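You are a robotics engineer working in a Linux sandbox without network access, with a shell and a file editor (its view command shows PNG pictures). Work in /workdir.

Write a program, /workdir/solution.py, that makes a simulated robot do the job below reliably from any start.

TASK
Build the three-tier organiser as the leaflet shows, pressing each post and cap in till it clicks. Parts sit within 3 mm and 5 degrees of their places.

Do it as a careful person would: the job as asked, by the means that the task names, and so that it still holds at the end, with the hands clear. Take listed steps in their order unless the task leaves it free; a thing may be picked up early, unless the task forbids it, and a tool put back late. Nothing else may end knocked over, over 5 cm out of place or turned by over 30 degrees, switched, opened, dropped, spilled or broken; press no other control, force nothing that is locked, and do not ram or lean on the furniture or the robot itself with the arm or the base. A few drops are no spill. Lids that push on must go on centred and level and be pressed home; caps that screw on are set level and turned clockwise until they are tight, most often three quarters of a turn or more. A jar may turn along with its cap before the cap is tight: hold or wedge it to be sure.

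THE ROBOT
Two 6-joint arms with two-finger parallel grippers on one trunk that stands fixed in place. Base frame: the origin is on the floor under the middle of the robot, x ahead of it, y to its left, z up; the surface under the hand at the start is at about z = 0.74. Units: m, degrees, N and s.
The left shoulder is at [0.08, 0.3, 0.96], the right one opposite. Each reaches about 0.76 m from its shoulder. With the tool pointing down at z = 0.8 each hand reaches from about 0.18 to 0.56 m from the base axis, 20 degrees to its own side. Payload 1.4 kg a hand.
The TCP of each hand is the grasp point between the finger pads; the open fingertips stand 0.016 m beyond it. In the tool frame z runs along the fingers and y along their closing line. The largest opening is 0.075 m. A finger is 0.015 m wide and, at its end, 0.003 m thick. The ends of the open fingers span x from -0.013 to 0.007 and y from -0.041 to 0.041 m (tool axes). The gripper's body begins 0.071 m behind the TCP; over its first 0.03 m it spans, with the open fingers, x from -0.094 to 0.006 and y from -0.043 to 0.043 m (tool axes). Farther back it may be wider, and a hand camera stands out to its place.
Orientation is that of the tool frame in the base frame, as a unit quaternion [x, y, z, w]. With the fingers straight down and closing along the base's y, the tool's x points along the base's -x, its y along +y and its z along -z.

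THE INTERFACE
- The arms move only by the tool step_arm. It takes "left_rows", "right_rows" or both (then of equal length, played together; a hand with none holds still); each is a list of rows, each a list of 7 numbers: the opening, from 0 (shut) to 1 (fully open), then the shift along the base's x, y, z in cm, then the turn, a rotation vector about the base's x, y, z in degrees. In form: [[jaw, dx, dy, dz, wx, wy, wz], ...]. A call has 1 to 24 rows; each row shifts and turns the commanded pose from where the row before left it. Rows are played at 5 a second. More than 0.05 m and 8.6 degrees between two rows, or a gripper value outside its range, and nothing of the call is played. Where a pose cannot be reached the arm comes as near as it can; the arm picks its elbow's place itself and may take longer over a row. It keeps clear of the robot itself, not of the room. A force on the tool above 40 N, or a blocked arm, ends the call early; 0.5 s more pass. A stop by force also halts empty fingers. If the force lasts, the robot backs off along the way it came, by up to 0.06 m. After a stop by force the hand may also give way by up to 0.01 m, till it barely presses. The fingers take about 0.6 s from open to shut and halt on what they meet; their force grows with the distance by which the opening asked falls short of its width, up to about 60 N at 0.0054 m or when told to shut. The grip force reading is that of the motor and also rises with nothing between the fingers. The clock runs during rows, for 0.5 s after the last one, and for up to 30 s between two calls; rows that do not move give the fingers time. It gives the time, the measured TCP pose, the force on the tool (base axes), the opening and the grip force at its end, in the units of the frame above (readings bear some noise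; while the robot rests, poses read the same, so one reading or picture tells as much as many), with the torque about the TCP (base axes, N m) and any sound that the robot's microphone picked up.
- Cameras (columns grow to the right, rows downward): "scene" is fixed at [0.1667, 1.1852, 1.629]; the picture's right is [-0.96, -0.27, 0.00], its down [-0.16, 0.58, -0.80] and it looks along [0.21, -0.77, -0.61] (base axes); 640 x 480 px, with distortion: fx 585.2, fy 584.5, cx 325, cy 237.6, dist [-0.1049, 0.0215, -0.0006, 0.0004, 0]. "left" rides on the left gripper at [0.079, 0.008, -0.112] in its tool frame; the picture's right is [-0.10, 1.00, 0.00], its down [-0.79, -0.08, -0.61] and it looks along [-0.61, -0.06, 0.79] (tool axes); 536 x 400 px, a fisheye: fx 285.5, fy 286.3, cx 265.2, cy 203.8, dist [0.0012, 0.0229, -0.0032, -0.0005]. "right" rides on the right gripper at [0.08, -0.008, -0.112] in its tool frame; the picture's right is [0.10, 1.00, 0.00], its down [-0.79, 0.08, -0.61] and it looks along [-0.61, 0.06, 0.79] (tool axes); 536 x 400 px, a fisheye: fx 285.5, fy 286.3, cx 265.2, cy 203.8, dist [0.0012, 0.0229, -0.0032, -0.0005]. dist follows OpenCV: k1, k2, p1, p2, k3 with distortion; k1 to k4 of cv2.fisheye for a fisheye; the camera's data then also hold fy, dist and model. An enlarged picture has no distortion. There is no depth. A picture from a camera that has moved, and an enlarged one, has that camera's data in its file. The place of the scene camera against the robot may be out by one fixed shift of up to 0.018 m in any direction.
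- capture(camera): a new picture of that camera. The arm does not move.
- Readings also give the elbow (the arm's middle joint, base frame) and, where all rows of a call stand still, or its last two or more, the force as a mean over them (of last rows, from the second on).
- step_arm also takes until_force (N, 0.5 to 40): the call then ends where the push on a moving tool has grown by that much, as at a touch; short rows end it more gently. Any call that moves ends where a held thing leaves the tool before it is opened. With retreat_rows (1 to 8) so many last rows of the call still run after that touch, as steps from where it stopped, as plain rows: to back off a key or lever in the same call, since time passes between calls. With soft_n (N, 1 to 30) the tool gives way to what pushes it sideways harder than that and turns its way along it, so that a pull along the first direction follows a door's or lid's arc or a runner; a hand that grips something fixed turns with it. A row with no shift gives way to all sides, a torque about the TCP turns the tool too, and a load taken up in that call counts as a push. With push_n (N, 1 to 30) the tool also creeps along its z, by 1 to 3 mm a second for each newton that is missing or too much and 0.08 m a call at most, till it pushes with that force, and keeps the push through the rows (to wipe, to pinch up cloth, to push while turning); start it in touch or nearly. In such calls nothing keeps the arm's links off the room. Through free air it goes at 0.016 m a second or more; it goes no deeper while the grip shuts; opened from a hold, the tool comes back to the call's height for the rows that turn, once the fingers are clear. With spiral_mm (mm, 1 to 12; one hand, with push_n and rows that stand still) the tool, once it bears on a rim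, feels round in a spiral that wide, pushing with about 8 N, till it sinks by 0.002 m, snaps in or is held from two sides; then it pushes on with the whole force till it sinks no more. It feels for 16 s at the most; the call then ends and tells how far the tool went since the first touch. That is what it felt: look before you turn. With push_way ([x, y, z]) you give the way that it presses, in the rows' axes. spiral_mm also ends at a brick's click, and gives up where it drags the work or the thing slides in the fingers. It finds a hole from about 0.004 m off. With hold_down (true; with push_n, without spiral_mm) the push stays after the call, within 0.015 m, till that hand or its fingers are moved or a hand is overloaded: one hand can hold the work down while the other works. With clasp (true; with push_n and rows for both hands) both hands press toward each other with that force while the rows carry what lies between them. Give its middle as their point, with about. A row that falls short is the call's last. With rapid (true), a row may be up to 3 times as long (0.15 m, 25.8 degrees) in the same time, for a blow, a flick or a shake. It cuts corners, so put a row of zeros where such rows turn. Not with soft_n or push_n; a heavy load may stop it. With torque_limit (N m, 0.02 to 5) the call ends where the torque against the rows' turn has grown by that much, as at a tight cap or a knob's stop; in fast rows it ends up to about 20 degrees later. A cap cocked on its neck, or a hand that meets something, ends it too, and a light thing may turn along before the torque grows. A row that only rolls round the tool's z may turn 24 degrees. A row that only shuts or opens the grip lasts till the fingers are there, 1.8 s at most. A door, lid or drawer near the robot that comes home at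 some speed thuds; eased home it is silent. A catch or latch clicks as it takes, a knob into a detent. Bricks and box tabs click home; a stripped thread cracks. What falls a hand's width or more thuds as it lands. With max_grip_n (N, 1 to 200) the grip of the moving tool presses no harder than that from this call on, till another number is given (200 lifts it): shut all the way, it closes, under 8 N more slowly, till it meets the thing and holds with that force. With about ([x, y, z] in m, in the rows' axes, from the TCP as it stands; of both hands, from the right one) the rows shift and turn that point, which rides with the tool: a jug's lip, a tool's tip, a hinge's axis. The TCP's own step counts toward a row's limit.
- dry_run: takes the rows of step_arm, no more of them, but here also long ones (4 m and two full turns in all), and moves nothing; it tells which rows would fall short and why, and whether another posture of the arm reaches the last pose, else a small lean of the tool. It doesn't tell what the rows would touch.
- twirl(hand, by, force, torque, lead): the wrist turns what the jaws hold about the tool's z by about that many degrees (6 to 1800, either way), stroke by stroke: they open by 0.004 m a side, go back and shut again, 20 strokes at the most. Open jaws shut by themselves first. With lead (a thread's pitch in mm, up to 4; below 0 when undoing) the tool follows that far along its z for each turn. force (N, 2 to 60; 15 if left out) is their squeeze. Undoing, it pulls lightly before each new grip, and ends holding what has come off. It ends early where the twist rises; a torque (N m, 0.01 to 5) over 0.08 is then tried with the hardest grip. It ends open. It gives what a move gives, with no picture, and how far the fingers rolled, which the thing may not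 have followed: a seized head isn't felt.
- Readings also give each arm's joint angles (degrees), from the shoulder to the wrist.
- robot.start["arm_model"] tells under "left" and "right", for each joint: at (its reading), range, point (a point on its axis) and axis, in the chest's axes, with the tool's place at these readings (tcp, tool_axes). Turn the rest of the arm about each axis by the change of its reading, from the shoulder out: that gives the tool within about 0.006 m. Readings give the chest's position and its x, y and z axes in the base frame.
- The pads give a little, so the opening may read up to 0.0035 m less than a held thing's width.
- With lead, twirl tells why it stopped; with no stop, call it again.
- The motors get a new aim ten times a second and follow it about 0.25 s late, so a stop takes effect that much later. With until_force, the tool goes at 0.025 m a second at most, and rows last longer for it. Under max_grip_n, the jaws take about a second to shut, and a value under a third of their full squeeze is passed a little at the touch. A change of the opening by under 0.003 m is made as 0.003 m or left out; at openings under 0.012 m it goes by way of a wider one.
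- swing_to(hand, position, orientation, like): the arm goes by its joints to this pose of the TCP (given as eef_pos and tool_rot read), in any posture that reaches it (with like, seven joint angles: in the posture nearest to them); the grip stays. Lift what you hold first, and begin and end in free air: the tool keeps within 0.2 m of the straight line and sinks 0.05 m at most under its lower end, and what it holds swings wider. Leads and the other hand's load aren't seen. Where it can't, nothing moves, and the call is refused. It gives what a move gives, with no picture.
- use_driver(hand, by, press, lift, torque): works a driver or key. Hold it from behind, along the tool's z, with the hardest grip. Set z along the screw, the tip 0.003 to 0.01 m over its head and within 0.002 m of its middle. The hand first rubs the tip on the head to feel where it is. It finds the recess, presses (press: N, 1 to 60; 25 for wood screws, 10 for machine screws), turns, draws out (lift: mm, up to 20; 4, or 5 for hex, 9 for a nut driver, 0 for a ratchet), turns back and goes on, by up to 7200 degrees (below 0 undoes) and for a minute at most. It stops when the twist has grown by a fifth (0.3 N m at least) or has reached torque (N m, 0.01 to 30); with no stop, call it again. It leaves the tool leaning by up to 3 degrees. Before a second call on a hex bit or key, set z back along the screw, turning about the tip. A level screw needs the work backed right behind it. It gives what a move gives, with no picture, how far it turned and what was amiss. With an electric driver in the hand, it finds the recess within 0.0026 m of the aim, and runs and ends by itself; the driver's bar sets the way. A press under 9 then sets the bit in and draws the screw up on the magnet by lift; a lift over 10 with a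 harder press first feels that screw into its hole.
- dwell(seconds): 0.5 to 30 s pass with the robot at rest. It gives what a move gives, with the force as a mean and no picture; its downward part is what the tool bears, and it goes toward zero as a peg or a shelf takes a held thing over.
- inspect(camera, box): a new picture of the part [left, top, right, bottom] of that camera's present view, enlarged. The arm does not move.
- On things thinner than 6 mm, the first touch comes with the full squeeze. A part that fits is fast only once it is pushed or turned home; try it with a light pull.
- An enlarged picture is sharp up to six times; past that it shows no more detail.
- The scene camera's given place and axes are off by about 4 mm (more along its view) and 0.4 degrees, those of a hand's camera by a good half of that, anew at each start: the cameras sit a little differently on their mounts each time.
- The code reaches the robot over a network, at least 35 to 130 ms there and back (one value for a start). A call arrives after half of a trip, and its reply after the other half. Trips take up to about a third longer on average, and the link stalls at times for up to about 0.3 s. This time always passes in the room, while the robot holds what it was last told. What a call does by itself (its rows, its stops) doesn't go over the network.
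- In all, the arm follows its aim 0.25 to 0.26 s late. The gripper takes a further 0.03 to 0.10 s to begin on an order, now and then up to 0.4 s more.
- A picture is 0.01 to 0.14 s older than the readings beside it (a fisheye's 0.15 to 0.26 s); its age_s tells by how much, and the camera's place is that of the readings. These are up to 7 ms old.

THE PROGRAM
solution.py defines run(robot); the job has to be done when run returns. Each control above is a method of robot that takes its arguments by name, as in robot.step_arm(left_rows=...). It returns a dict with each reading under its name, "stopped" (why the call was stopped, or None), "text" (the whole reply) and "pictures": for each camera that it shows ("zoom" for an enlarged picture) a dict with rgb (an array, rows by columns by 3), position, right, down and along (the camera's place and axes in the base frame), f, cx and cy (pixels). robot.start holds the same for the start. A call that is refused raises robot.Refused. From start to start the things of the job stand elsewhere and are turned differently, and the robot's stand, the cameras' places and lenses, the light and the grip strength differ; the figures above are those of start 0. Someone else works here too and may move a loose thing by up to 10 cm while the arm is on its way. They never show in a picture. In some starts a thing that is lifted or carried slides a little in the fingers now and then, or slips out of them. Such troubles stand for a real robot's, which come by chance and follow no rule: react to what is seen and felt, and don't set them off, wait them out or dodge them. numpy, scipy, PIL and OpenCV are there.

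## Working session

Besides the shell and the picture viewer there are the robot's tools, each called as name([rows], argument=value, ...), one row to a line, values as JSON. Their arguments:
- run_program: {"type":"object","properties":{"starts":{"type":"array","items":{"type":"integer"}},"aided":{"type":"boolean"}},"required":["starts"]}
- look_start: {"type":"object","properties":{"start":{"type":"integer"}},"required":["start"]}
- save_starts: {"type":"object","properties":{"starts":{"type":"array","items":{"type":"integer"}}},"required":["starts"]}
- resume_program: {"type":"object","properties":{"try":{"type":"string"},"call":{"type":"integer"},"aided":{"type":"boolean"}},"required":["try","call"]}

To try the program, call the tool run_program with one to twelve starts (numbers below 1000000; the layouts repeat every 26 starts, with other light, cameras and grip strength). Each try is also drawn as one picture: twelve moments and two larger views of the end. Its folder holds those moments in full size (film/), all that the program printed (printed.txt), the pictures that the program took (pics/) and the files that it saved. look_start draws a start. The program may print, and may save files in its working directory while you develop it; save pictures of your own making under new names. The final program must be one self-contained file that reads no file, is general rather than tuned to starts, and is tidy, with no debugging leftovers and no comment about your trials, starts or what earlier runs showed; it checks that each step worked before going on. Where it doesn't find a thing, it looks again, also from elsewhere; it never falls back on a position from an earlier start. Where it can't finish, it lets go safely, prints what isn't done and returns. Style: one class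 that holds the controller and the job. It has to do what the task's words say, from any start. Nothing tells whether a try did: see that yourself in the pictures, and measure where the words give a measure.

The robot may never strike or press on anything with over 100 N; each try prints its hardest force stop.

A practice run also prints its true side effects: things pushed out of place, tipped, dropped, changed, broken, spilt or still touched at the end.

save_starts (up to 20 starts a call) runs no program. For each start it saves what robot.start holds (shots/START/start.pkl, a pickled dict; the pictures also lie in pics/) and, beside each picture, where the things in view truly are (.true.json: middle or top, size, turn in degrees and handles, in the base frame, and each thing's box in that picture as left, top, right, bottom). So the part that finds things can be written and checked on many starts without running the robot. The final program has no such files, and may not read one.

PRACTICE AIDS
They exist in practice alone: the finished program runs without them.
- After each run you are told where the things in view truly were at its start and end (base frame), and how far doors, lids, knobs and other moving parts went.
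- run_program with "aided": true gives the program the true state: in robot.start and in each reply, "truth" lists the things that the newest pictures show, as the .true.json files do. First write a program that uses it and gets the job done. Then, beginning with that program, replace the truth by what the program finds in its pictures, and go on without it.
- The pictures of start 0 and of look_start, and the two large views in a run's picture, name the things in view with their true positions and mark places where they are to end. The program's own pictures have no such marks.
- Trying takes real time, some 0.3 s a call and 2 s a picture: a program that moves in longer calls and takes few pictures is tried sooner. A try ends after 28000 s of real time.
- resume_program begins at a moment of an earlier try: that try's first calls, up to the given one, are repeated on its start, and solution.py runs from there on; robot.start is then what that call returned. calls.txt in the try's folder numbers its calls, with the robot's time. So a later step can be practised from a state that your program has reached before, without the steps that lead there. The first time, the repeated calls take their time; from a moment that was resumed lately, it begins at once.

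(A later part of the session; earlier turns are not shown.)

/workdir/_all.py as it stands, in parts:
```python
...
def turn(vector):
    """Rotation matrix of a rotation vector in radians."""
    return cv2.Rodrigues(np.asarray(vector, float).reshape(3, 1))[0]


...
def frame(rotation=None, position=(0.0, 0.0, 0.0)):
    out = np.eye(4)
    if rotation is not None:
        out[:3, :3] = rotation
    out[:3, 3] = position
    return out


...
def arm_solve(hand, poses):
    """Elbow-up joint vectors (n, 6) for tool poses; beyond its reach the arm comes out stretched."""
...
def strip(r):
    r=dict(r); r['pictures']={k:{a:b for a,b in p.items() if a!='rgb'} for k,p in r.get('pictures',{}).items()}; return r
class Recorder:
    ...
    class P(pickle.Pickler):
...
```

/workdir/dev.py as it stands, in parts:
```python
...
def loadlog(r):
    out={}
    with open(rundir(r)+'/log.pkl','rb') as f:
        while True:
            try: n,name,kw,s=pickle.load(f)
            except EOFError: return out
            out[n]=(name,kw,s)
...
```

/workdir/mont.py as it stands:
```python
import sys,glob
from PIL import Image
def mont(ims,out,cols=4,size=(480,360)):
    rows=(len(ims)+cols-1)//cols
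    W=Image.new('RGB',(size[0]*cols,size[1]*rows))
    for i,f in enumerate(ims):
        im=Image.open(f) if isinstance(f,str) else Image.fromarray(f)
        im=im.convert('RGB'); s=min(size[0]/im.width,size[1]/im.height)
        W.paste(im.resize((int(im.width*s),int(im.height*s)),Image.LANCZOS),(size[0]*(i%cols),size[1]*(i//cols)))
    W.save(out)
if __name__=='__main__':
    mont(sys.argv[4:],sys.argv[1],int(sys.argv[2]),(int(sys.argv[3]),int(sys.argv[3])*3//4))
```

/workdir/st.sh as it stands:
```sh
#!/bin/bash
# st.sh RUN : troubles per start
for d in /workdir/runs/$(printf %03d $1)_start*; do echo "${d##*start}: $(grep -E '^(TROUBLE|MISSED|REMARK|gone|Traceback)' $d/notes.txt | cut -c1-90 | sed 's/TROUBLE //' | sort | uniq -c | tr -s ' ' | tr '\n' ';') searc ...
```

run_program(starts=[28,31,36,39,43,45,46,47,48,49,50,51])

```text
start 28: the program ran to its end; ended at 959 s after 643 calls; force stops 0; side effects: none; picture: runs/026_start28/film.png
truly, at the start (base frame, m): small cream tray middle [0.536, 0.083, 0.759], turned 8.0 degrees; small green tray middle [0.581, 0.305, 0.755], turned -172.0 degrees; small blue tray middle [0.565, -0.24, 0.755], turned -85.0 degrees; long post middle [0.414, 0.368, 0.8], turned -92.0 degrees; long post middle [0.413, 0.32, 0.8], turned -92.0 degrees; long post middle [0.411, 0.272, 0.8], turned -92.0 degrees; long post middle [0.409, 0.224, 0.8], turned -92.0 degrees; short post middle [0.38, -0.044, 0.75], turned -66.0 degrees; short post middle [0.475, -0.439, 0.75], turned 8.0 degrees; short post middle [0.355, -0.35, 0.75], turned -66.0 degrees; short post middle [0.689, 0.021, 0.75], turned -121.0 degrees; post cap middle [0.342, 0.388, 0.753], turned 15.0 degrees; post cap middle [0.56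, 0.435, 0.753], turned 134.0 degrees; post cap middle [0.652, -0.063, 0.753], turned -169.0 degrees; post cap middle [0.35, -0.14, 0.753], turned -31.0 degrees; post holder middle [0.43, -0.27, 0.75], turned -90.0 degrees
truly, at the end (base frame, m): small cream tray middle [0.408, 0.019, 0.759], turned -89.0 degrees; small green tray middle [0.408, 0.019, 0.873], turned 91.0 degrees; small blue tray middle [0.408, 0.019, 0.958], turned -89.0 degrees; long post middle [0.355, -0.07, 0.817], turned -164.0 degrees; long post middle [0.462, 0.108, 0.817], turned -129.0 degrees; long post middle [0.465, -0.068, 0.817], turned -119.0 degrees; long post middle [0.352, 0.106, 0.817], turned -118.0 degrees; short post middle [0.352, 0.106, 0.915], turned -179.0 degrees; short post middle [0.464, -0.068, 0.915], turned 135.0 degrees; short post middle [0.354, -0.07, 0.915], turned 144.0 degrees; short post middle [0.462, 0.108, 0.915], turned -120.0 degrees; post cap middle [0.351, 0.106, 0.975], turned -29.0 degrees; post cap middle [0.461, 0.108, 0.975], turned 89.0 degrees; post cap middle [0.354, -0.07, 0.975], turned -159.0 degrees; post cap middle [0.464, -0.068, 0.975], turned -67.0 degrees; post holder middle [0.412, 0.343, 0.75], turned -92.0 degrees
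The organiser is built; all posts and caps clicked.
real 815 1147 troubles 2 missed 0

start 31: the program ran to its end; ended at 3059 s after 1618 calls; force stops 0; side effects: none; picture: runs/026_start31/film.png
truly, at the start (base frame, m): small cream tray middle [0.478, 0.035, 0.759], turned -51.0 degrees; small green tray middle [0.611, 0.283, 0.755], turned -109.0 degrees; small blue tray middle [0.733, -0.195, 0.755], turned 101.0 degrees; long post middle [0.387, 0.355, 0.8], turned -97.0 degrees; long post middle [0.38, 0.307, 0.8], turned -97.0 degrees; long post middle [0.374, 0.26, 0.8], turned -97.0 degrees; long post middle [0.368, 0.212, 0.8], turned -97.0 degrees; short post middle [0.323, -0.039, 0.75], turned -111.0 degrees; short post middle [0.427, -0.371, 0.75], turned -22.0 degrees; short post middle [0.582, -0.197, 0.75], turned -68.0 degrees; short post middle [0.324, -0.464, 0.75], turned 164.0 degrees; post cap middle [0.432, 0.527, 0.753], turned 30.0 degrees; post cap middle [0.463, 0.414, 0.753], turned -83.0 degrees; post cap middle [0.475, -0.149, 0.753], turned -14.0 degrees; post cap middle [0.38, -0.127, 0.753], turned -49.0 degrees; post holder middle [0.38, -0.32, 0.75], turned -90.0 degrees
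truly, at the end (base frame, m): small cream tray middle [0.391, 0.032, 0.759], turned -90.0 degrees; small green tray middle [0.391, 0.032, 0.873], turned 90.0 degrees; small blue tray middle [0.39, 0.032, 0.958], turned -90.0 degrees; long post middle [0.336, -0.056, 0.817], turned -142.0 degrees; long post middle [0.446, -0.056, 0.817], turned -105.0 degrees; long post middle [0.447, 0.12, 0.817], turned -108.0 degrees; long post middle [0.337, 0.12, 0.817], turned -116.0 degrees; short post middle [0.336, 0.12, 0.915], turned -180.0 degrees; short post middle [0.446, 0.12, 0.915], turned -65.0 degrees; short post middle [0.336, -0.056, 0.915], turned 143.0 degrees; short post middle [0.446, -0.056, 0.915], turned -69.0 degrees; post cap middle [0.55, 0.044, 0.751], turned -54.0 degrees; post cap middle [0.446, 0.12, 0.975], turned -120.0 degrees; post cap middle [0.335, -0.055, 0.975], turned 14.0 degrees; post cap middle [0.445, -0.056, 0.975], turned -56.0 degrees; post holder middle [0.379, -0.32, 0.75], turned -90.0 degrees
Stopped, since cannot find the cap. Not fitted: 1 x cap.
real 2348 3167 troubles 18 missed 2

start 36: the program ran to its end; ended at 1648 s after 790 calls; force stops 0; side effects: none; picture: runs/026_start36/film.png
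truly, at the start (base frame, m): small cream tray middle [0.616, -0.111, 0.759], turned -15.0 degrees; small green tray middle [0.525, 0.224, 0.755], turned 88.0 degrees; small blue tray middle [0.75, -0.341, 0.755], turned -167.0 degrees; long post middle [0.343, 0.288, 0.8], turned -78.0 degrees; long post middle [0.353, 0.241, 0.8], turned -78.0 degrees; long post middle [0.363, 0.194, 0.8], turned -78.0 degrees; long post middle [0.373, 0.148, 0.8], turned -78.0 degrees; short post middle [0.381, -0.101, 0.75], turned 161.0 degrees; short post middle [0.636, -0.27, 0.75], turned 60.0 degrees; short post middle [0.299, -0.127, 0.75], turned 72.0 degrees; short post middle [0.315, -0.358, 0.75], turned -165.0 degrees; post cap middle [0.463, -0.056, 0.753], turned -79.0 degrees; post cap middle [0.424, 0.274, 0.753], turned -174.0 degrees; post cap middle [0.371, -0.565, 0.753], turned 145.0 degrees; post cap middle [0.507, -0.255, 0.753], turned 64.0 degrees; post holder middle [0.368, -0.389, 0.75], turned -71.0 degrees
truly, at the end (base frame, m): small cream tray middle [0.344, -0.015, 0.759], turned 90.0 degrees; small green tray middle [0.343, -0.016, 0.873], turned 90.0 degrees; small blue tray middle [0.343, -0.016, 0.958], turned -90.0 degrees; long post middle [0.398, 0.073, 0.817], turned 74.0 degrees; long post middle [0.288, 0.072, 0.817], turned 86.0 degrees; long post middle [0.289, -0.104, 0.817], turned -103.0 degrees; long post middle [0.399, -0.103, 0.817], turned -76.0 degrees; short post middle [0.289, -0.104, 0.915], turned 132.0 degrees; short post middle [0.288, 0.072, 0.915], turned 0.0 degrees; short post middle [0.399, -0.104, 0.915], turned -76.0 degrees; short post middle [0.398, 0.072, 0.915], turned -108.0 degrees; post cap middle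 [0.289, -0.105, 0.975], turned -68.0 degrees; post cap middle [0.288, 0.071, 0.975], turned 141.0 degrees; post cap middle [0.398, 0.072, 0.975], turned -134.0 degrees; post cap middle [0.399, -0.104, 0.975], turned 83.0 degrees; post holder middle [0.386, -0.383, 0.75], turned -75.0 degrees
The organiser is built; all posts and caps clicked.
real 1314 3047 troubles 14 missed 0

start 39: the program ran to its end; ended at 907 s after 587 calls; force stops 0; side effects: none; picture: runs/026_start39/film.png
truly, at the start (base frame, m): small cream tray middle [0.502, -0.032, 0.759], turned -106.0 degrees; small green tray middle [0.535, 0.256, 0.755], turned -144.0 degrees; small blue tray middle [0.565, -0.406, 0.755], turned 155.0 degrees; long post middle [0.338, 0.205, 0.8], turned -89.0 degrees; long post middle [0.339, 0.157, 0.8], turned -89.0 degrees; long post middle [0.34, 0.109, 0.8], turned -89.0 degrees; long post middle [0.341, 0.061, 0.8], turned -89.0 degrees; short post middle [0.339, -0.03, 0.75], turned -34.0 degrees; short post middle [0.528, -0.199, 0.75], turned 49.0 degrees; short post middle [0.336, -0.595, 0.75], turned -10.0 degrees; short post middle [0.343, -0.179, 0.75], turned -16.0 degrees; post cap middle [0.412, 0.495, 0.753], turned 29.0 degrees; post cap middle [0.353, 0.371, 0.753], turned -73.0 degrees; post cap middle [0.669, -0.15, 0.753], turned -91.0 degrees; post cap middle [0.431, -0.634, 0.753], turned 45.0 degrees; post holder middle [0.338, 0.181, 0.75], turned -89.0 degrees
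truly, at the end (base frame, m): small cream tray middle [0.429, -0.019, 0.759], turned -135.0 degrees; small green tray middle [0.429, -0.019, 0.873], turned -135.0 degrees; small blue tray middle [0.429, -0.019, 0.958], turned -135.0 degrees; long post middle [0.452, 0.082, 0.817], turned 83.0 degrees; long post middle [0.328, -0.043, 0.817], turned -97.0 degrees; long post middle [0.406, -0.12, 0.817], turned -105.0 degrees; long post middle [0.53, 0.005, 0.817], turned -98.0 degrees; short post middle [0.53, 0.005, 0.915], turned 77.0 degrees; short post middle [0.406, -0.12, 0.915], turned -81.0 degrees; short post middle [0.328, -0.042, 0.915], turned -63.0 degrees; short post middle [0.452, 0.082, 0.915], turned -134.0 degrees; post cap middle [0.453, 0.082, 0.975], turned -24.0 degrees; post cap middle [0.328, -0.042, 0.975], turned -144.0 degrees; post cap middle [0.53, 0.004, 0.975], turned -65.0 degrees; post cap middle [0.406, -0.12, 0.975], turned 108.0 degrees; post holder middle [0.38, -0.37, 0.75], turned -90.0 degrees
The organiser is built; all posts and caps clicked.
real 812 1083 troubles 0 missed 0

start 43: the program ran to its end; ended at 375 s after 248 calls; force stops 1, the hardest at 40 N; side effects: rk long3 is still touched; picture: runs/026_start43/film.png
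truly, at the start (base frame, m): small cream tray middle [0.566, -0.047, 0.759], turned -164.0 degrees; small green tray middle [0.559, 0.285, 0.755], turned 157.0 degrees; small blue tray middle [0.597, -0.357, 0.755], turned -78.0 degrees; long post middle [0.38, 0.254, 0.8], turned -90.0 degrees; long post middle [0.38, 0.206, 0.8], turned -90.0 degrees; long post middle [0.38, 0.158, 0.8], turned -90.0 degrees; long post middle [0.38, 0.11, 0.8], turned -90.0 degrees; short post middle [0.374, -0.055, 0.75], turned 58.0 degrees; short post middle [0.294, -0.252, 0.75], turned 123.0 degrees; short post middle [0.313, -0.385, 0.75], turned -76.0 degrees; short post middle [0.329, -0.58, 0.75], turned -52.0 degrees; post cap middle [0.309, 0.299, 0.753], turned -164.0 degrees; post cap middle [0.515, 0.128, 0.753], turned -102.0 degrees; post cap middle [0.451, -0.224, 0.753], turned -31.0 degrees; post cap middle [0.296, -0.492, 0.753], turned -133.0 degrees; post holder middle [0.38, 0.23, 0.75], turned -90.0 degrees
truly, at the end (base frame, m): small cream tray middle [0.45, 0.152, 0.801], turned -112.0 degrees; small green tray middle [0.611, 0.308, 0.755], turned 142.0 degrees; small blue tray middle [0.597, -0.357, 0.755], turned -78.0 degrees; long post middle [0.524, 0.187, 0.887], turned -122.0 degrees; long post middle [0.446, 0.313, 0.8], turned -60.0 degrees; long post middle [0.503, 0.37, 0.759], turned -1.0 degrees; long post middle [0.422, 0.229, 0.887], turned -80.0 degrees; short post middle [0.589, -0.178, 0.75], turned -41.0 degrees; short post middle [0.294, -0.252, 0.75], turned 123.0 degrees; short post middle [0.313, -0.385, 0.75], turned -76.0 degrees; short post middle [0.329, -0.58, 0.75], turned -52.0 degrees; post cap middle [0.309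, 0.299, 0.753], turned -164.0 degrees; post cap middle [0.536, 0.164, 0.752], turned -29.0 degrees; post cap middle [0.451, -0.224, 0.753], turned -31.0 degrees; post cap middle [0.296, -0.492, 0.753], turned -133.0 degrees; post holder middle [0.448, 0.347, 0.75], turned -62.0 degrees
Stopped, since there is no room to put the long post down. Not fitted: 3 x long post, 1 x green tray, 4 x short post, 1 x blue tray, 4 x cap.
real 366 694 troubles 15 missed 1

start 45: the program ran to its end; ended at 1040 s after 673 calls; force stops 0; side effects: none; picture: runs/026_start45/film.png
truly, at the start (base frame, m): small cream tray middle [0.49, -0.07, 0.759], turned -90.0 degrees; small green tray middle [0.549, 0.183, 0.755], turned 54.0 degrees; small blue tray middle [0.699, -0.27, 0.755], turned -171.0 degrees; long post middle [0.387, 0.247, 0.8], turned -88.0 degrees; long post middle [0.388, 0.199, 0.8], turned -88.0 degrees; long post middle [0.39, 0.151, 0.8], turned -88.0 degrees; long post middle [0.391, 0.103, 0.8], turned -88.0 degrees; short post middle [0.524, -0.354, 0.75], turned -152.0 degrees; short post middle [0.628, -0.046, 0.75], turned 137.0 degrees; short post middle [0.577, -0.439, 0.75], turned 71.0 degrees; short post middle [0.351, -0.155, 0.75], turned -154.0 degrees; post cap middle [0.32, 0.223, 0.753], turned -70.0 degrees; post cap middle [0.556, 0.351, 0.753], turned -179.0 degrees; post cap middle [0.506, -0.236, 0.753], turned -88.0 degrees; post cap middle [0.323, -0.431, 0.753], turned 92.0 degrees; post holder middle [0.38, -0.37, 0.75], turned -90.0 degrees
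truly, at the end (base frame, m): small cream tray middle [0.376, -0.043, 0.759], turned -90.0 degrees; small green tray middle [0.376, -0.044, 0.873], turned -90.0 degrees; small blue tray middle [0.376, -0.044, 0.958], turned -90.0 degrees; long post middle [0.321, 0.044, 0.817], turned 58.0 degrees; long post middle [0.431, 0.045, 0.817], turned -97.0 degrees; long post middle [0.322, -0.132, 0.817], turned -96.0 degrees; long post middle [0.432, -0.131, 0.817], turned -123.0 degrees; short post middle [0.431, 0.044, 0.915], turned 117.0 degrees; short post middle [0.432, -0.132, 0.915], turned -65.0 degrees; short post middle [0.322, -0.132, 0.915], turned -56.0 degrees; short post middle [0.321, 0.044, 0.915], turned -168.0 degrees; post cap middle [0.43, 0.044, 0.975], turned -134.0 degrees; post cap middle [0.32, 0.043, 0.975], turned 126.0 degrees; post cap middle [0.431, -0.132, 0.975], turned -68.0 degrees; post cap middle [0.322, -0.133, 0.975], turned 146.0 degrees; post holder middle [0.38, -0.37, 0.75], turned -90.0 degrees
The organiser is built; all posts and caps clicked.
real 873 1259 troubles 1 missed 0

start 46: the program ran to its end; ended at 991 s after 668 calls; force stops 0; side effects: none; picture: runs/026_start46/film.png
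truly, at the start (base frame, m): small cream tray middle [0.654, 0.056, 0.759], turned 19.0 degrees; small green tray middle [0.631, 0.337, 0.755], turned -16.0 degrees; small blue tray middle [0.743, -0.253, 0.755], turned 2.0 degrees; long post middle [0.464, 0.281, 0.8], turned -90.0 degrees; long post middle [0.464, 0.233, 0.8], turned -90.0 degrees; long post middle [0.464, 0.185, 0.8], turned -90.0 degrees; long post middle [0.463, 0.137, 0.8], turned -90.0 degrees; short post middle [0.391, -0.248, 0.749], turned -109.0 degrees; short post middle [0.626, -0.108, 0.75], turned -65.0 degrees; short post middle [0.432, -0.325, 0.75], turned 93.0 degrees; short post middle [0.388, -0.406, 0.75], turned -135.0 degrees; post cap middle [0.484, 0.475, 0.753], turned 39.0 degrees; post cap middle [0.396, 0.283, 0.753], turned -178.0 degrees; post cap middle [0.402, -0.31, 0.753], turned 107.0 degrees; post cap middle [0.562, -0.492, 0.753], turned -57.0 degrees; post holder middle [0.48, -0.27, 0.75], turned -90.0 degrees
truly, at the end (base frame, m): small cream tray middle [0.449, -0.014, 0.759], turned -90.0 degrees; small green tray middle [0.449, -0.015, 0.873], turned -90.0 degrees; small blue tray middle [0.448, -0.015, 0.958], turned -90.0 degrees; long post middle [0.504, 0.074, 0.817], turned -107.0 degrees; long post middle [0.504, -0.102, 0.817], turned -118.0 degrees; long post middle [0.394, -0.103, 0.817], turned -127.0 degrees; long post middle [0.394, 0.073, 0.817], turned -90.0 degrees; short post middle [0.394, -0.103, 0.915], turned 120.0 degrees; short post middle [0.504, -0.103, 0.915], turned -179.0 degrees; short post middle [0.503, 0.073, 0.915], turned -96.0 degrees; short post middle [0.393, 0.073, 0.915], turned -119.0 degrees; post cap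 middle [0.393, 0.073, 0.975], turned -16.0 degrees; post cap middle [0.503, 0.073, 0.975], turned 172.0 degrees; post cap middle [0.394, -0.103, 0.975], turned 135.0 degrees; post cap middle [0.504, -0.103, 0.975], turned -12.0 degrees; post holder middle [0.48, -0.27, 0.75], turned -90.0 degrees
The organiser is built; all posts and caps clicked.
real 911 1254 troubles 0 missed 0

start 47: the program ran to its end; ended at 2706 s after 1911 calls; force stops 1, the hardest at 40 N; side effects: none; picture: runs/026_start47/film.png
truly, at the start (base frame, m): small cream tray middle [0.699, 0.043, 0.759], turned 54.0 degrees; small green tray middle [0.692, 0.301, 0.755], turned -126.0 degrees; small blue tray middle [0.694, -0.294, 0.755], turned -103.0 degrees; long post middle [0.451, 0.24, 0.8], turned -101.0 degrees; long post middle [0.442, 0.193, 0.8], turned -101.0 degrees; long post middle [0.433, 0.146, 0.8], turned -101.0 degrees; long post middle [0.423, 0.099, 0.8], turned -101.0 degrees; short post middle [0.502, 0.041, 0.75], turned -8.0 degrees; short post middle [0.506, -0.119, 0.75], turned 179.0 degrees; short post middle [0.539, -0.055, 0.75], turned -125.0 degrees; short post middle [0.499, -0.523, 0.75], turned -123.0 degrees; post cap middle [0.54, 0.33, 0.753], turned -8.0 degrees; post cap middle [0.463, 0.448, 0.753], turned 0.0 degrees; post cap middle [0.414, -0.499, 0.753], turned -124.0 degrees; post cap middle [0.391, -0.443, 0.753], turned -134.0 degrees; post holder middle [0.48, -0.32, 0.75], turned -90.0 degrees
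truly, at the end (base frame, m): small cream tray middle [0.538, -0.024, 0.759], turned 127.0 degrees; small green tray middle [0.539, -0.025, 0.873], turned 127.0 degrees; small blue tray middle [0.678, -0.279, 0.755], turned -101.0 degrees; long post middle [0.546, -0.128, 0.817], turned -120.0 degrees; long post middle [0.442, 0.013, 0.817], turned -74.0 degrees; long post middle [0.53, 0.079, 0.817], turned -74.0 degrees; long post middle [0.635, -0.062, 0.817], turned -92.0 degrees; short post middle [0.442, 0.013, 0.915], turned -63.0 degrees; short post middle [0.547, -0.128, 0.915], turned -148.0 degrees; short post middle [0.53, 0.079, 0.915], turned -63.0 degrees; short post middle [0.635, -0.063, 0.915], turned -55.0 degrees; post cap middle [0.54, 0.33, 0.753], turned -8.0 degrees; post cap middle [0.463, 0.448, 0.753], turned 0.0 degrees; post cap middle [0.414, -0.499, 0.753], turned -124.0 degrees; post cap middle [0.391, -0.443, 0.753], turned -134.0 degrees; post holder middle [0.48, -0.32, 0.75], turned -90.0 degrees
Stopped, since the right arm stopped: stopped in row 2 (right hand): the force on the tool passed its limit at 40 N (the readings are from after the stop); the commanded pose is now the measured one. Not fitted: 1 x blue tray, 4 x cap.
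real 3104 3516 troubles 17 missed 50

start 48: the program ran to its end; ended at 978 s after 637 calls; force stops 0; side effects: none; picture: runs/026_start48/film.png
truly, at the start (base frame, m): small cream tray middle [0.486, -0.151, 0.759], turned 13.0 degrees; small green tray middle [0.576, 0.194, 0.755], turned -111.0 degrees; small blue tray middle [0.582, -0.492, 0.755], turned -54.0 degrees; long post middle [0.407, 0.19, 0.8], turned -83.0 degrees; long post middle [0.413, 0.142, 0.8], turned -83.0 degrees; long post middle [0.418, 0.095, 0.8], turned -83.0 degrees; long post middle [0.424, 0.047, 0.8], turned -83.0 degrees; short post middle [0.477, -0.296, 0.75], turned -123.0 degrees; short post middle [0.33, -0.482, 0.75], turned -74.0 degrees; short post middle [0.37, -0.627, 0.75], turned -20.0 degrees; short post middle [0.303, -0.404, 0.75], turned 22.0 degrees; post cap middle [0.46, 0.341, 0.753], turned -89.0 degrees; post cap middle [0.537, 0.019, 0.753], turned -81.0 degrees; post cap middle [0.65, -0.285, 0.753], turned 72.0 degrees; post cap middle [0.312, -0.533, 0.753], turned -160.0 degrees; post holder middle [0.38, -0.42, 0.75], turned -90.0 degrees
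truly, at the end (base frame, m): small cream tray middle [0.442, -0.113, 0.759], turned 43.0 degrees; small green tray middle [0.441, -0.113, 0.873], turned -137.0 degrees; small blue tray middle [0.441, -0.113, 0.958], turned 43.0 degrees; long post middle [0.34, -0.132, 0.817], turned -102.0 degrees; long post middle [0.414, -0.213, 0.817], turned -103.0 degrees; long post middle [0.544, -0.094, 0.817], turned -103.0 degrees; long post middle [0.469, -0.013, 0.817], turned -95.0 degrees; short post middle [0.469, -0.013, 0.915], turned 166.0 degrees; short post middle [0.339, -0.132, 0.915], turned 132.0 degrees; short post middle [0.414, -0.213, 0.915], turned -92.0 degrees; short post middle [0.543, -0.094, 0.915], turned -91.0 degrees; post cap middle [0.468, -0.013, 0.975], turned -139.0 degrees; post cap middle [0.543, -0.094, 0.975], turned -65.0 degrees; post cap middle [0.339, -0.132, 0.975], turned 97.0 degrees; post cap middle [0.413, -0.213, 0.975], turned -108.0 degrees; post holder middle [0.38, -0.42, 0.75], turned -90.0 degrees
The organiser is built; all posts and caps clicked.
real 859 1173 troubles 0 missed 0

start 49: the program ran to its end; ended at 852 s after 578 calls; force stops 0; side effects: none; picture: runs/026_start49/film.png
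truly, at the start (base frame, m): small cream tray middle [0.371, 0.044, 0.759], turned 9.0 degrees; small green tray middle [0.535, 0.28, 0.755], turned -141.0 degrees; small blue tray middle [0.59, -0.279, 0.755], turned 88.0 degrees; long post middle [0.33, 0.354, 0.8], turned -90.0 degrees; long post middle [0.33, 0.306, 0.8], turned -90.0 degrees; long post middle [0.33, 0.258, 0.8], turned -90.0 degrees; long post middle [0.33, 0.21, 0.8], turned -90.0 degrees; short post middle [0.407, -0.467, 0.75], turned -23.0 degrees; short post middle [0.26, -0.221, 0.75], turned 83.0 degrees; short post middle [0.52, -0.056, 0.75], turned 87.0 degrees; short post middle [0.487, -0.168, 0.75], turned -90.0 degrees; post cap middle [0.264, 0.207, 0.753], turned -179.0 degrees; post cap middle [0.444, 0.453, 0.753], turned -22.0 degrees; post cap middle [0.559, -0.143, 0.753], turned 37.0 degrees; post cap middle [0.413, -0.137, 0.753], turned -16.0 degrees; post holder middle [0.33, 0.33, 0.75], turned -90.0 degrees
truly, at the end (base frame, m): small cream tray middle [0.344, 0.017, 0.759], turned -75.0 degrees; small green tray middle [0.344, 0.017, 0.873], turned 105.0 degrees; small blue tray middle [0.344, 0.017, 0.958], turned 105.0 degrees; long post middle [0.269, 0.089, 0.817], turned -137.0 degrees; long post middle [0.375, 0.116, 0.817], turned -110.0 degrees; long post middle [0.313, -0.082, 0.817], turned -110.0 degrees; long post middle [0.42, -0.054, 0.817], turned -83.0 degrees; short post middle [0.313, -0.082, 0.915], turned -58.0 degrees; short post middle [0.268, 0.089, 0.915], turned -26.0 degrees; short post middle [0.419, -0.054, 0.915], turned -66.0 degrees; short post middle [0.375, 0.116, 0.915], turned -58.0 degrees; post cap middle [0.374, 0.116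, 0.975], turned -91.0 degrees; post cap middle [0.268, 0.088, 0.975], turned -89.0 degrees; post cap middle [0.419, -0.054, 0.975], turned 52.0 degrees; post cap middle [0.313, -0.082, 0.975], turned -1.0 degrees; post holder middle [0.331, 0.33, 0.75], turned -90.0 degrees
The organiser is built; all posts and caps clicked.
real 768 1068 troubles 1 missed 0

start 50: the program ran to its end; ended at 1036 s after 675 calls; force stops 0; side effects: none; picture: runs/026_start50/film.png
truly, at the start (base frame, m): small cream tray middle [0.523, -0.008, 0.759], turned -25.0 degrees; small green tray middle [0.641, 0.264, 0.755], turned 142.0 degrees; small blue tray middle [0.783, -0.251, 0.755], turned -9.0 degrees; long post middle [0.454, 0.355, 0.8], turned -95.0 degrees; long post middle [0.45, 0.307, 0.8], turned -95.0 degrees; long post middle [0.447, 0.259, 0.8], turned -95.0 degrees; long post middle [0.443, 0.211, 0.8], turned -95.0 degrees; short post middle [0.365, -0.262, 0.75], turned -101.0 degrees; short post middle [0.522, -0.216, 0.75], turned -109.0 degrees; short post middle [0.39, -0.549, 0.75], turned -105.0 degrees; short post middle [0.522, -0.504, 0.75], turned 168.0 degrees; post cap middle [0.367, 0.082, 0.753], turned -54.0 degrees; post cap middle [0.663, 0.44, 0.753], turned 147.0 degrees; post cap middle [0.387, -0.179, 0.753], turned 144.0 degrees; post cap middle [0.574, -0.302, 0.753], turned 30.0 degrees; post holder middle [0.43, -0.32, 0.75], turned -90.0 degrees
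truly, at the end (base frame, m): small cream tray middle [0.421, 0.002, 0.759], turned -90.0 degrees; small green tray middle [0.421, 0.002, 0.873], turned 90.0 degrees; small blue tray middle [0.421, 0.001, 0.958], turned 90.0 degrees; long post middle [0.476, -0.086, 0.817], turned -141.0 degrees; long post middle [0.366, -0.086, 0.817], turned -168.0 degrees; long post middle [0.476, 0.09, 0.817], turned -120.0 degrees; long post middle [0.366, 0.09, 0.817], turned -111.0 degrees; short post middle [0.476, -0.086, 0.915], turned -81.0 degrees; short post middle [0.366, 0.09, 0.915], turned 147.0 degrees; short post middle [0.366, -0.086, 0.915], turned -73.0 degrees; short post middle [0.476, 0.09, 0.915], turned -56.0 degrees; post cap middle [0.476, -0.087, 0.975], turned -79.0 degrees; post cap middle [0.476, 0.089, 0.975], turned 111.0 degrees; post cap middle [0.366, 0.089, 0.975], turned -171.0 degrees; post cap middle [0.366, -0.087, 0.975], turned 66.0 degrees; post holder middle [0.43, -0.32, 0.75], turned -90.0 degrees
The organiser is built; all posts and caps clicked.
real 888 1233 troubles 1 missed 0

start 51: the program ran to its end; ended at 2860 s after 1544 calls; force stops 0; side effects: none; picture: runs/026_start51/film.png
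truly, at the start (base frame, m): small cream tray middle [0.601, -0.097, 0.759], turned 86.0 degrees; small green tray middle [0.593, 0.157, 0.755], turned 178.0 degrees; small blue tray middle [0.608, -0.499, 0.755], turned -73.0 degrees; long post middle [0.413, 0.261, 0.8], turned -81.0 degrees; long post middle [0.421, 0.213, 0.8], turned -81.0 degrees; long post middle [0.428, 0.166, 0.8], turned -81.0 degrees; long post middle [0.436, 0.119, 0.8], turned -81.0 degrees; short post middle [0.434, -0.096, 0.75], turned 18.0 degrees; short post middle [0.357, -0.009, 0.75], turned 102.0 degrees; short post middle [0.415, -0.548, 0.75], turned 60.0 degrees; short post middle [0.33, -0.221, 0.75], turned 122.0 degrees; post cap middle [0.33, 0.33, 0.753], turned 149.0 degrees; post cap middle [0.482, 0.029, 0.753], turned -178.0 degrees; post cap middle [0.527, -0.164, 0.753], turned 143.0 degrees; post cap middle [0.477, -0.222, 0.753], turned -27.0 degrees; post holder middle [0.393, -0.347, 0.75], turned -91.0 degrees
truly, at the end (base frame, m): small cream tray middle [0.391, -0.03, 0.759], turned 89.0 degrees; small green tray middle [0.391, -0.03, 0.873], turned 89.0 degrees; small blue tray middle [0.391, -0.029, 0.958], turned 89.0 degrees; long post middle [0.338, 0.059, 0.817], turned 70.0 degrees; long post middle [0.334, -0.116, 0.817], turned -110.0 degrees; long post middle [0.448, 0.057, 0.817], turned -100.0 degrees; long post middle [0.444, -0.119, 0.817], turned -117.0 degrees; short post middle [0.334, -0.116, 0.915], turned -66.0 degrees; short post middle [0.338, 0.06, 0.915], turned -35.0 degrees; short post middle [0.444, -0.119, 0.915], turned -80.0 degrees; short post middle [0.448, 0.057, 0.915], turned -33.0 degrees; post cap middle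 [0.338, 0.06, 0.975], turned 93.0 degrees; post cap middle [0.334, -0.116, 0.975], turned 51.0 degrees; post cap middle [0.466, -0.377, 0.751], turned 129.0 degrees; post cap middle [0.444, -0.119, 0.975], turned 103.0 degrees; post holder middle [0.393, -0.347, 0.75], turned -91.0 degrees
Stopped, since cannot find the cap. Not fitted: 1 x cap.
real 2204 2982 troubles 18 missed 0
```

```bash
cd /workdir; ./st.sh 26; sed -n '/BUILD long/,$p' runs/026_start43/notes.txt | cut -c1-190 | head -60
```

```text
28:  1 the cream tray is not where it was; 1 the short post is not where it was; searches 2 moves 19
31:  2 MISSED; 10 cannot find the cap; 1 gone holder [ 0.38 -0.32 0.75]; 1 gone holder [0.38 0.33 0.75]; 7 the cap is not where it was; 1 there is no way to take a cap; searches 162 moves 24
36:  4 the fingers did not get round the short post; 1 the short post is not where it was; 9 there is no way to take a short post; searches 10 moves 25
39:  searches 0 moves 16
43:  1 MISSED; 1 REMARK 210 the right forearm leant on something, up to 17 N; 1 REMARK 211 the right forearm leant on something, up to 7 N stops so far: 1, the hardest at; 1 REMARK 212 stops so far: 1, the hardest at 40 N; 1 REMARK 213 stops so far: 1, the hardest at 40 N; 1 REMARK 214 stops so far: 1, the hardest at 40 N; 1 REMARK 215 stops so far: 1, the hardest at 40 N; 1 REMARK 216 stops so far: 1, the hardest at 40 N; 1 REMARK 217 stops so far: 1, the hardest at 40 N; 1 REMARK 218 stops so far: 1, the hardest at 40 N; 1 REMARK 219 stops so far: 1, the hardest at 40 N; 1 REMARK 220 stops so far: 1, the hardest at 40 N; 1 REMARK 221 stops so far: 1, the hardest at 40 N; 1 REMARK 222 stops so far: 1, the hardest at 40 N; 1 REMARK 223 stops so far: 1, the hardest at 40 N; 1 REMARK 224 stops so far: 1, the hardest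 at 40 N; 1 REMARK 225 stops so far: 1, the hardest at 40 N; 1 REMARK 226 stops so far: 1, the hardest at 40 N; 1 REMARK 227 stops so far: 1, the hardest at 40 N; 1 REMARK 228 stops so far: 1, the hardest at 40 N; 1 REMARK 229 stops so far: 1, the hardest at 40 N; 1 REMARK 230 stops so far: 1, the hardest at 40 N; 1 REMARK 231 stops so far: 1, the hardest at 40 N; 1 REMARK 232 stops so far: 1, the hardest at 40 N; 1 REMARK 233 stops so far: 1, the hardest at 40 N; 1 REMARK 234 stops so far: 1, the hardest at 40 N; 1 REMARK 235 stops so far: 1, the hardest at 40 N; 1 REMARK 236 stops so far: 1, the hardest at 40 N; 1 REMARK 237 stops so far: 1, the hardest at 40 N; 1 REMARK 238 stops so far: 1, the hardest at 40 N; 1 REMARK 239 stops so far: 1, the hardest at 40 N; 1 REMARK 240 stops so far: 1, the hardest at 40 N; 1 REMARK 241 stops so far: 1, the hardest at 40 N; 1 REMARK 242 stops so far: 1, the hardest at 40 N; 1 REMARK 243 stops so far: 1, the hardest at 40 N; 1 REMARK 244 stops so far: 1, the hardest at 40 N; 1 REMARK 245 stops so far: 1, the hardest at 40 N; 1 REMARK 246 stops so far: 1, the hardest at 40 N; 1 REMARK 247 stops so far: 1, the hardest at 40 N; 1 REMARK 248 stops so far: 1, the hardest at 40 N; 1 the right arm stopped: stopped in row 16 (right hand): the force on the tool passe; 14 there is no room to put the long post down; searches 0 moves 4
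45:  1 the left arm cannot follow that line; searches 0 moves 19
46:  searches 0 moves 19
47:  50 MISSED; 1 REMARK 1907 stops so far: 1, the hardest at 40 N stopped in row 2 (right hand): the force ; 1 REMARK 1908 stops so far: 1, the hardest at 40 N; 1 REMARK 1909 stops so far: 1, the hardest at 40 N; 1 REMARK 1910 stops so far: 1, the hardest at 40 N; 1 REMARK 1911 stops so far: 1, the hardest at 40 N; 1 gone cap [0.53 0.33 0.75]; 8 the blue tray does not go into its seat; 1 the left arm cannot follow that line; 2 the organiser is not where it was; 3 the right arm cannot follow that line; 1 the right arm stopped: stopped in row 2 (right hand): the force on the tool passed; 1 there is no room to put the blue tray down; 1 there is no room to put the green tray down; searches 2 moves 27
48:  1 gone cap [ 0.33 -0.53 0.75]; 1 gone cap [0.55 0.02 0.75]; 1 gone long [0.43 0.14 0.8 ]; 1 gone long [0.43 0.19 0.8 ]; 1 gone long [0.44 0.1 0.8 ]; searches 3 moves 17
49:  1 the left arm cannot follow that line; searches 0 moves 16
50:  1 REMARK 117 stopped in row 5 (right hand): the held thing left the tool; the commanded pose; 1 the right arm stopped: stopped in row 5 (right hand): the held thing left the tool; searches 2 moves 20
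51:  1 REMARK 492 stopped in row 6 (right hand): the held thing left the tool; the commanded pose; 10 cannot find the cap; 7 the cap is not where it was; 1 the right arm stopped: stopped in row 6 (right hand): the held thing left the tool; searches 150 moves 27
move BUILD long left cost 0.9 beta 48 pick [-14.  51.  93.  68.  53.  42.] place [16. 53. 79. 60. 45. 69.]
relocate long [0.65] 91 [0.21 2.95 0.8 ]
relocate long [0.67] 95 [-0.18 -0.42  0.03]
settled [ 1.12 -0.91  1.35]
width 0.0174 49.6
load long 0.69 79 [ 0.22  0.13 -1.16] [0.04 0.05 0.08]
load long 0.65 74 [-0.   -0.04  0.09] [0.02 0.01 0.01]
sight cream 0.8 525 [1.27 2.23 0.75]
load long 0.63 72 [-0.03  0.02 -0.  ] [0.02 0.01 0.03]
sight cream 0.81 533 [-0.05 -0.11  0.22]
entry [ 0.74  0.46 16.24]
height [-2.34] [-1.54  0.96]
9.0 p [413.4  49.4 839.6] F [-2.8  0.5  9.2]
13.0 p [413.5  49.7 837.9] F [ 0.9  0.7 14. ] heard: snap
[ck 169 t=268] long
move BUILD long right cost 1.0 beta -52 pick [ 55.  39. 114. -25. 103.  15.] place [ 55.  23. 138. -35.  89.   3.]
relocate long [0.63] 105 [-3.38  3.12 -1.43]
relocate long [0.59] 99 [ 0.29 -0.46 -0.02]
settled [0.65 0.34 0.56]
width 0.0179 50.1
load long 0.63 55 [-0.4  -0.01 -1.69] [ 0.2  -1.37 -0.26]
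load long 0.54 51 [-0.17  0.02  0.31] [ 0.02  0.38 -0.02]
sight cream 0.68 275 [-5.46 -3.43 -2.88]
load long 0.48 42 [-0.8   0.05  1.79] [-0.16  0.68  0.18]
sight cream 0.7 333 [-0.38 -0.01 -0.31]
entry [ 0.23  0.33 15.12]
height [0.32] [ 0.31 -0.68]
9.0 p [294.2  37.6 801. ] F [ 0.5  0.1 10.8]
13.0 p [293.2  36.8 799.9] F [ 0.4 -1.8 12.4]
17.0 p [293.2  36.8 799.9] F [-0.4 -0.8 11.3]
21.0 p [293.2  36.8 799.9] F [ 0. -1. 11.]
25.0 p [293.3  36.7 799.9] F [-0.9  0.1 10.4]
29.0 p [293.3  36.7 799.9] F [-0.4 -1.1 12.5]
33.0 p [293.3  36.7 799.9] F [ 0.1  0.2 12.2]
MISSED
REMARK 210 the right forearm leant on something, up to 17 N
REMARK 211 the right forearm leant on something, up to 7 N stops so far: 1, the hardest at 40 N stopped in row 16 (right hand): the force on the tool passed its limit at 40 N (the readings a
REMARK 212 stops so far: 1, the hardest at 40 N
TROUBLE the right arm stopped: stopped in row 16 (right hand): the force on the tool passed its limit at 40 N (the readings are from after the stop); the commanded pose is now the measured o
[ck 212 t=336] long
REMARK 213 stops so far: 1, the hardest at 40 N
REMARK 214 stops so far: 1, the hardest at 40 N
TROUBLE there is no room to put the long post down
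[ck 214 t=338] long
REMARK 215 stops so far: 1, the hardest at 40 N
REMARK 216 stops so far: 1, the hardest at 40 N
TROUBLE there is no room to put the long post down
[ck 216 t=341] long
REMARK 217 stops so far: 1, the hardest at 40 N
REMARK 218 stops so far: 1, the hardest at 40 N
TROUBLE there is no room to put the long post down
[ck 218 t=343] long
REMARK 219 stops so far: 1, the hardest at 40 N
REMARK 220 stops so far: 1, the hardest at 40 N
TROUBLE there is no room to put the long post down
[ck 220 t=345] long
REMARK 221 stops so far: 1, the hardest at 40 N
REMARK 222 stops so far: 1, the hardest at 40 N
TROUBLE there is no room to put the long post down
[ck 222 t=347] long
```

View /workdir/runs/026_start43/film.png

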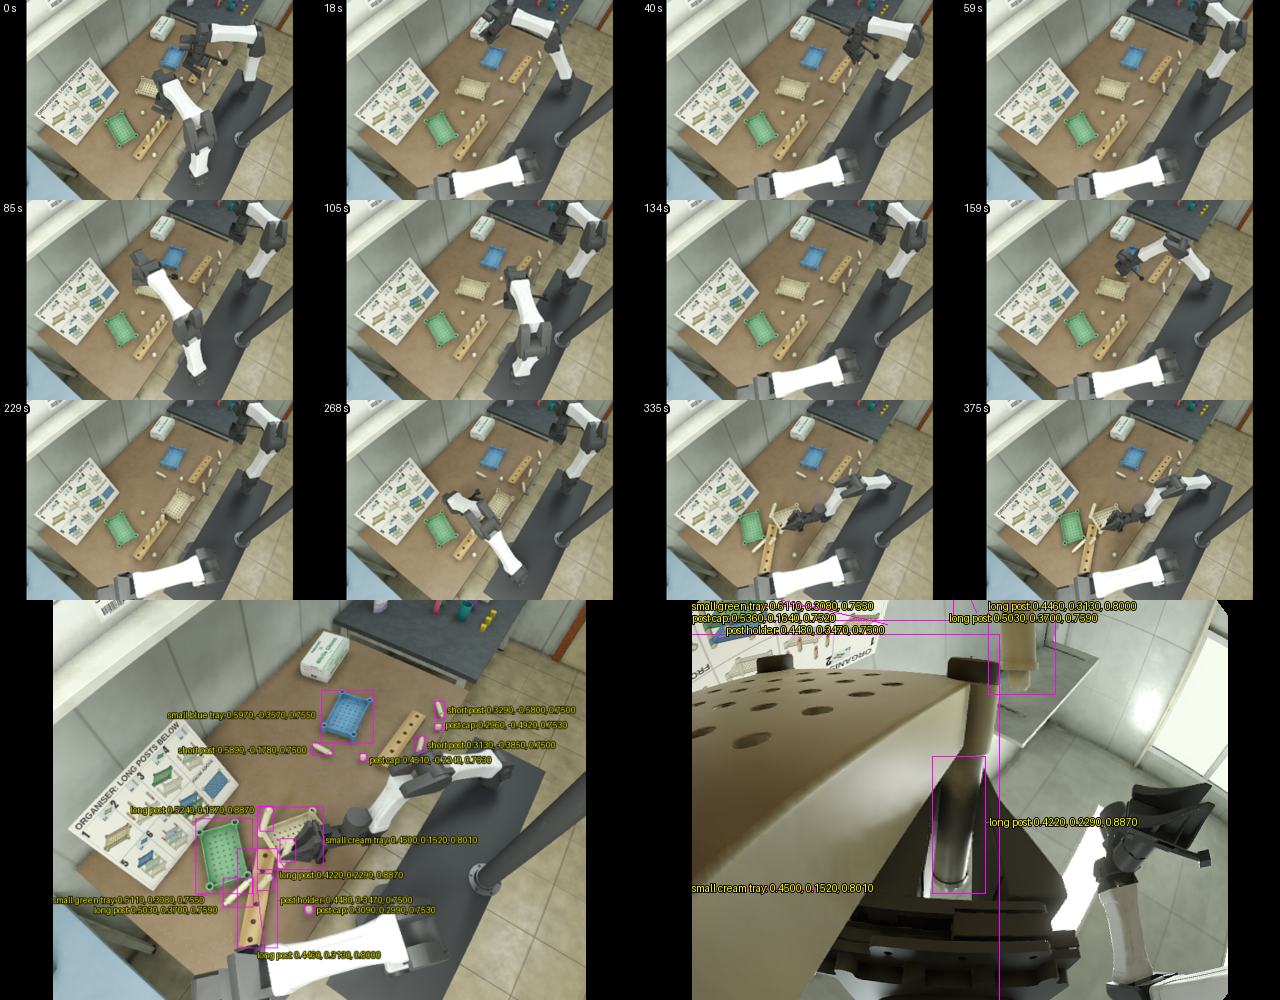

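```bash
cd /workdir && cat > t31.py <<'E'
# joint readings and commanded joints per call: t31.py RUN:START hand from to
from dev import *
r,hand,a,b=sys.argv[1],sys.argv[2],int(sys.argv[3]),int(sys.argv[4]); log=loadlog(r)
s=log[min(log)][2]; P=lambda s: frame(Rotation.from_quat(s[hand+'_tool_rot']).as_matrix(),s[hand+'_eef_pos']); c=P(s)
for n,(name,kw,s) in log.items():
    if name!='step_arm' or hand+'_rows' not in kw: continue
    for row in kw[hand+'_rows']: c=frame(turn(np.radians(row[4:]))@c[:3,:3],c[:3,3]+np.array(row[1:4])/100)
    if a<=n<=b:
        extra=[l for l in s['text'].split('\n') if not l.startswith(('left_','right_','chest','clock','left joints','right joints','stops so')) and l.strip()]
        print(n,len(kw[hand+'_rows']),s['clock'],'q',np.delete(s[hand+'_joint angles'],2),'lead',(arm_solve(hand,c)[0]-np.delete(s[hand+'_joint angles'],2)).round(1),'F',s[hand+'_force'],round(s[hand+'_opening']*1000,1),*[e[:100] for e in extra])
    if s['stopped']: c=P(s)
E
python3 t31.py 26:43 right 186 213
```

```text
188 4 301.1 q [ 55.9  17.7 137.7 -27.8  88.9   2.9] lead [-0.   0.8  0.7 -1.5 -0.4 -0.5] F [1.1, -0.8, 1.1] 17.9
189 2 302.1 q [ 55.8  17.7 137.7 -28.8  89.3   2.9] lead [-0.1  0.   0.2 -0.9  0.3 -0.1] F [-0.2, -0.3, -0.3] 17.9
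192 2 303.9 q [ 55.8  19.3 137.8 -30.   89.3   2.6] lead [-0.2  0.7  0.1 -0.3 -0.2 -0.4] F [-0.1, -0.8, 1.7] 17.9
193 2 304.9 q [ 55.8  19.2 137.8 -29.8  89.3   2.6] lead [-0.2  0.   0.1  0.6 -0.2 -0.1] F [1.8, 1.6, -0.9] 17.9
194 2 305.9 q [ 55.9  19.2 137.8 -28.8  89.2   2.7] lead [-0.3 -0.   0.1 -0.2 -0.2 -0.2] F [1.9, 3.0, -2.4] 17.9
195 2 306.9 q [ 55.9  19.2 137.8 -29.5  89.3   2.7] lead [-0.2 -0.1  0.1 -0.9 -0.3 -0.1] F [-0.3, 0.7, -1.1] 17.9
196 2 308.0 q [ 55.9  20.6 139.6 -34.2  89.4   2.7] lead [-0.2  0.9  0.4 -0.2 -0.3 -0.1] F [1.1, 0.3, 2.4] 17.9
197 5 309.6 q [ 56.   22.5 140.2 -36.9  89.4   2.7] lead [ 0.1  0.9  0.3 -0.2  0.5 -0.1] F [0.1, -0.4, 2.7] 17.9
198 3 310.8 q [ 56.   22.5 140.2 -36.6  89.8   2.8] lead [-0.1  1.3  0.6  3.8 -0.1 -0.1] F [-0.1, -0.3, 3.5] 17.9
199 5 312.4 q [ 56.2  22.7 140.3 -36.5  89.9   2.9] lead [-0.3  3.2  2.2  9.4  0.5 -0.5] F [0.5, 0.1, 10.8] 17.9
200 4 313.5 q [ 56.3  22.7 140.4 -36.5  90.    2.9] lead [-0.5  4.4  3.  13.5  0.6 -0.6] F [0.4, -1.8, 12.4] 17.9 right hand out of reach, approached as far as the arm can: row 2 (row 2: the arm would meet the robo
201 4 314.3 q [ 56.3  22.7 140.4 -36.5  90.    2.9] lead [-0.5  5.6  3.9 17.6  0.8 -0.8] F [-0.4, -0.8, 11.3] 17.9 right hand out of reach, approached as far as the arm can: row 1 (row 1: the arm would meet the robo
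202 4 315.1 q [ 56.3  22.7 140.4 -36.5  90.    2.9] lead [-0.6  6.8  4.8 21.6  1.  -0.9] F [0.0, -1.0, 11.0] 17.9 right hand out of reach, approached as far as the arm can: row 1 (row 1: the arm would meet the robo
203 4 315.9 q [ 56.3  22.7 140.4 -36.5  90.1   2.9] lead [-0.6  8.   5.7 25.7  1.1 -1.1] F [-0.9, 0.1, 10.4] 17.9 right hand out of reach, approached as far as the arm can: row 1 (row 1: the arm would meet the robo
204 4 316.8 q [ 56.3  22.7 140.4 -36.5  90.1   2.9] lead [-0.7  9.1  6.6 29.8  1.3 -1.2] F [-0.4, -1.1, 12.5] 17.9 right hand out of reach, approached as far as the arm can: row 1 (row 1: the arm would meet the robo
205 4 317.6 q [ 56.3  22.7 140.4 -36.5  90.1   2.9] lead [-0.7 10.3  7.5 33.9  1.5 -1.3] F [0.1, 0.2, 12.2] 17.9 right hand out of reach, approached as far as the arm can: row 1 (row 1: the arm would meet the robo
206 19 322.0 q [ 56.4  47.8 118.7 -68.   91.    3.9] lead [ -0.1 -24.2  22.4  33.9  -0.9  -1. ] F [-2.9, -3.6, 1.4] 17.4 heard: snap
207 24 327.4 q [ 56.6  76.6  70.3 -76.5  91.4   3.7] lead [ -0.2 -34.3  53.4  16.1  -0.6  -0. ] F [-0.5, -3.8, 2.1] 17.4
208 8 329.7 q [ 56.6  88.8  47.9 -73.6  91.4   3.8] lead [ -0.2 -41.   70.8   5.6  -0.4   0.1] F [-7.3, -10.5, 6.9] 17.4
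209 11 330.5 q [ 56.3 101.5  21.2 -64.6  91.3   3.7] lead [  0.1 -18.7  31.8  -8.2  -0.1   0. ] F [-0.9, -3.3, 3.6] 17.4 right hand out of reach, approached as far as the arm can: row 1 (row 1: the arm can't take that pos
210 24 331.5 q [ 56.3 103.5  17.9 -61.2  91.3   3.9] lead [ -0.4 -73.2  70.   14.   -1.7  -1.1] F [-1.3, -3.4, 1.6] 17.4 right hand out of reach, approached as far as the arm can: row 1 (row 1: the arm can't take that pos the right forearm leant on something, up to 17 N
211 20 335.3 q [ 56.6  66.1  96.  -89.8  93.    6.7] lead [ -0.9 -63.8  59.   59.4  -4.2  -4.4] F [-2.6, -4.9, 5.1] 17.4 the right forearm leant on something, up to 7 N stopped in row 16 (right hand): the force on the tool passed its limit at 40 N (the readings are fro
212 2 336.5 q [ 56.7  66.1  95.6 -89.4  92.9   6.7] lead [-0.1 -0.   0.4 -0.4  0.1  0.1] F [-2.5, -5.4, 3.9] 17.4
213 2 337.3 q [ 56.7  66.1  95.6 -89.4  92.9   6.7] lead [-0.1 -2.4  1.5  1.   0.2  0.1] F [-3.5, -4.9, 4.6] 17.4 right hand out of reach, approached as far as the arm can: row 1 (row 1: joint 4 at its end (1 is at
```

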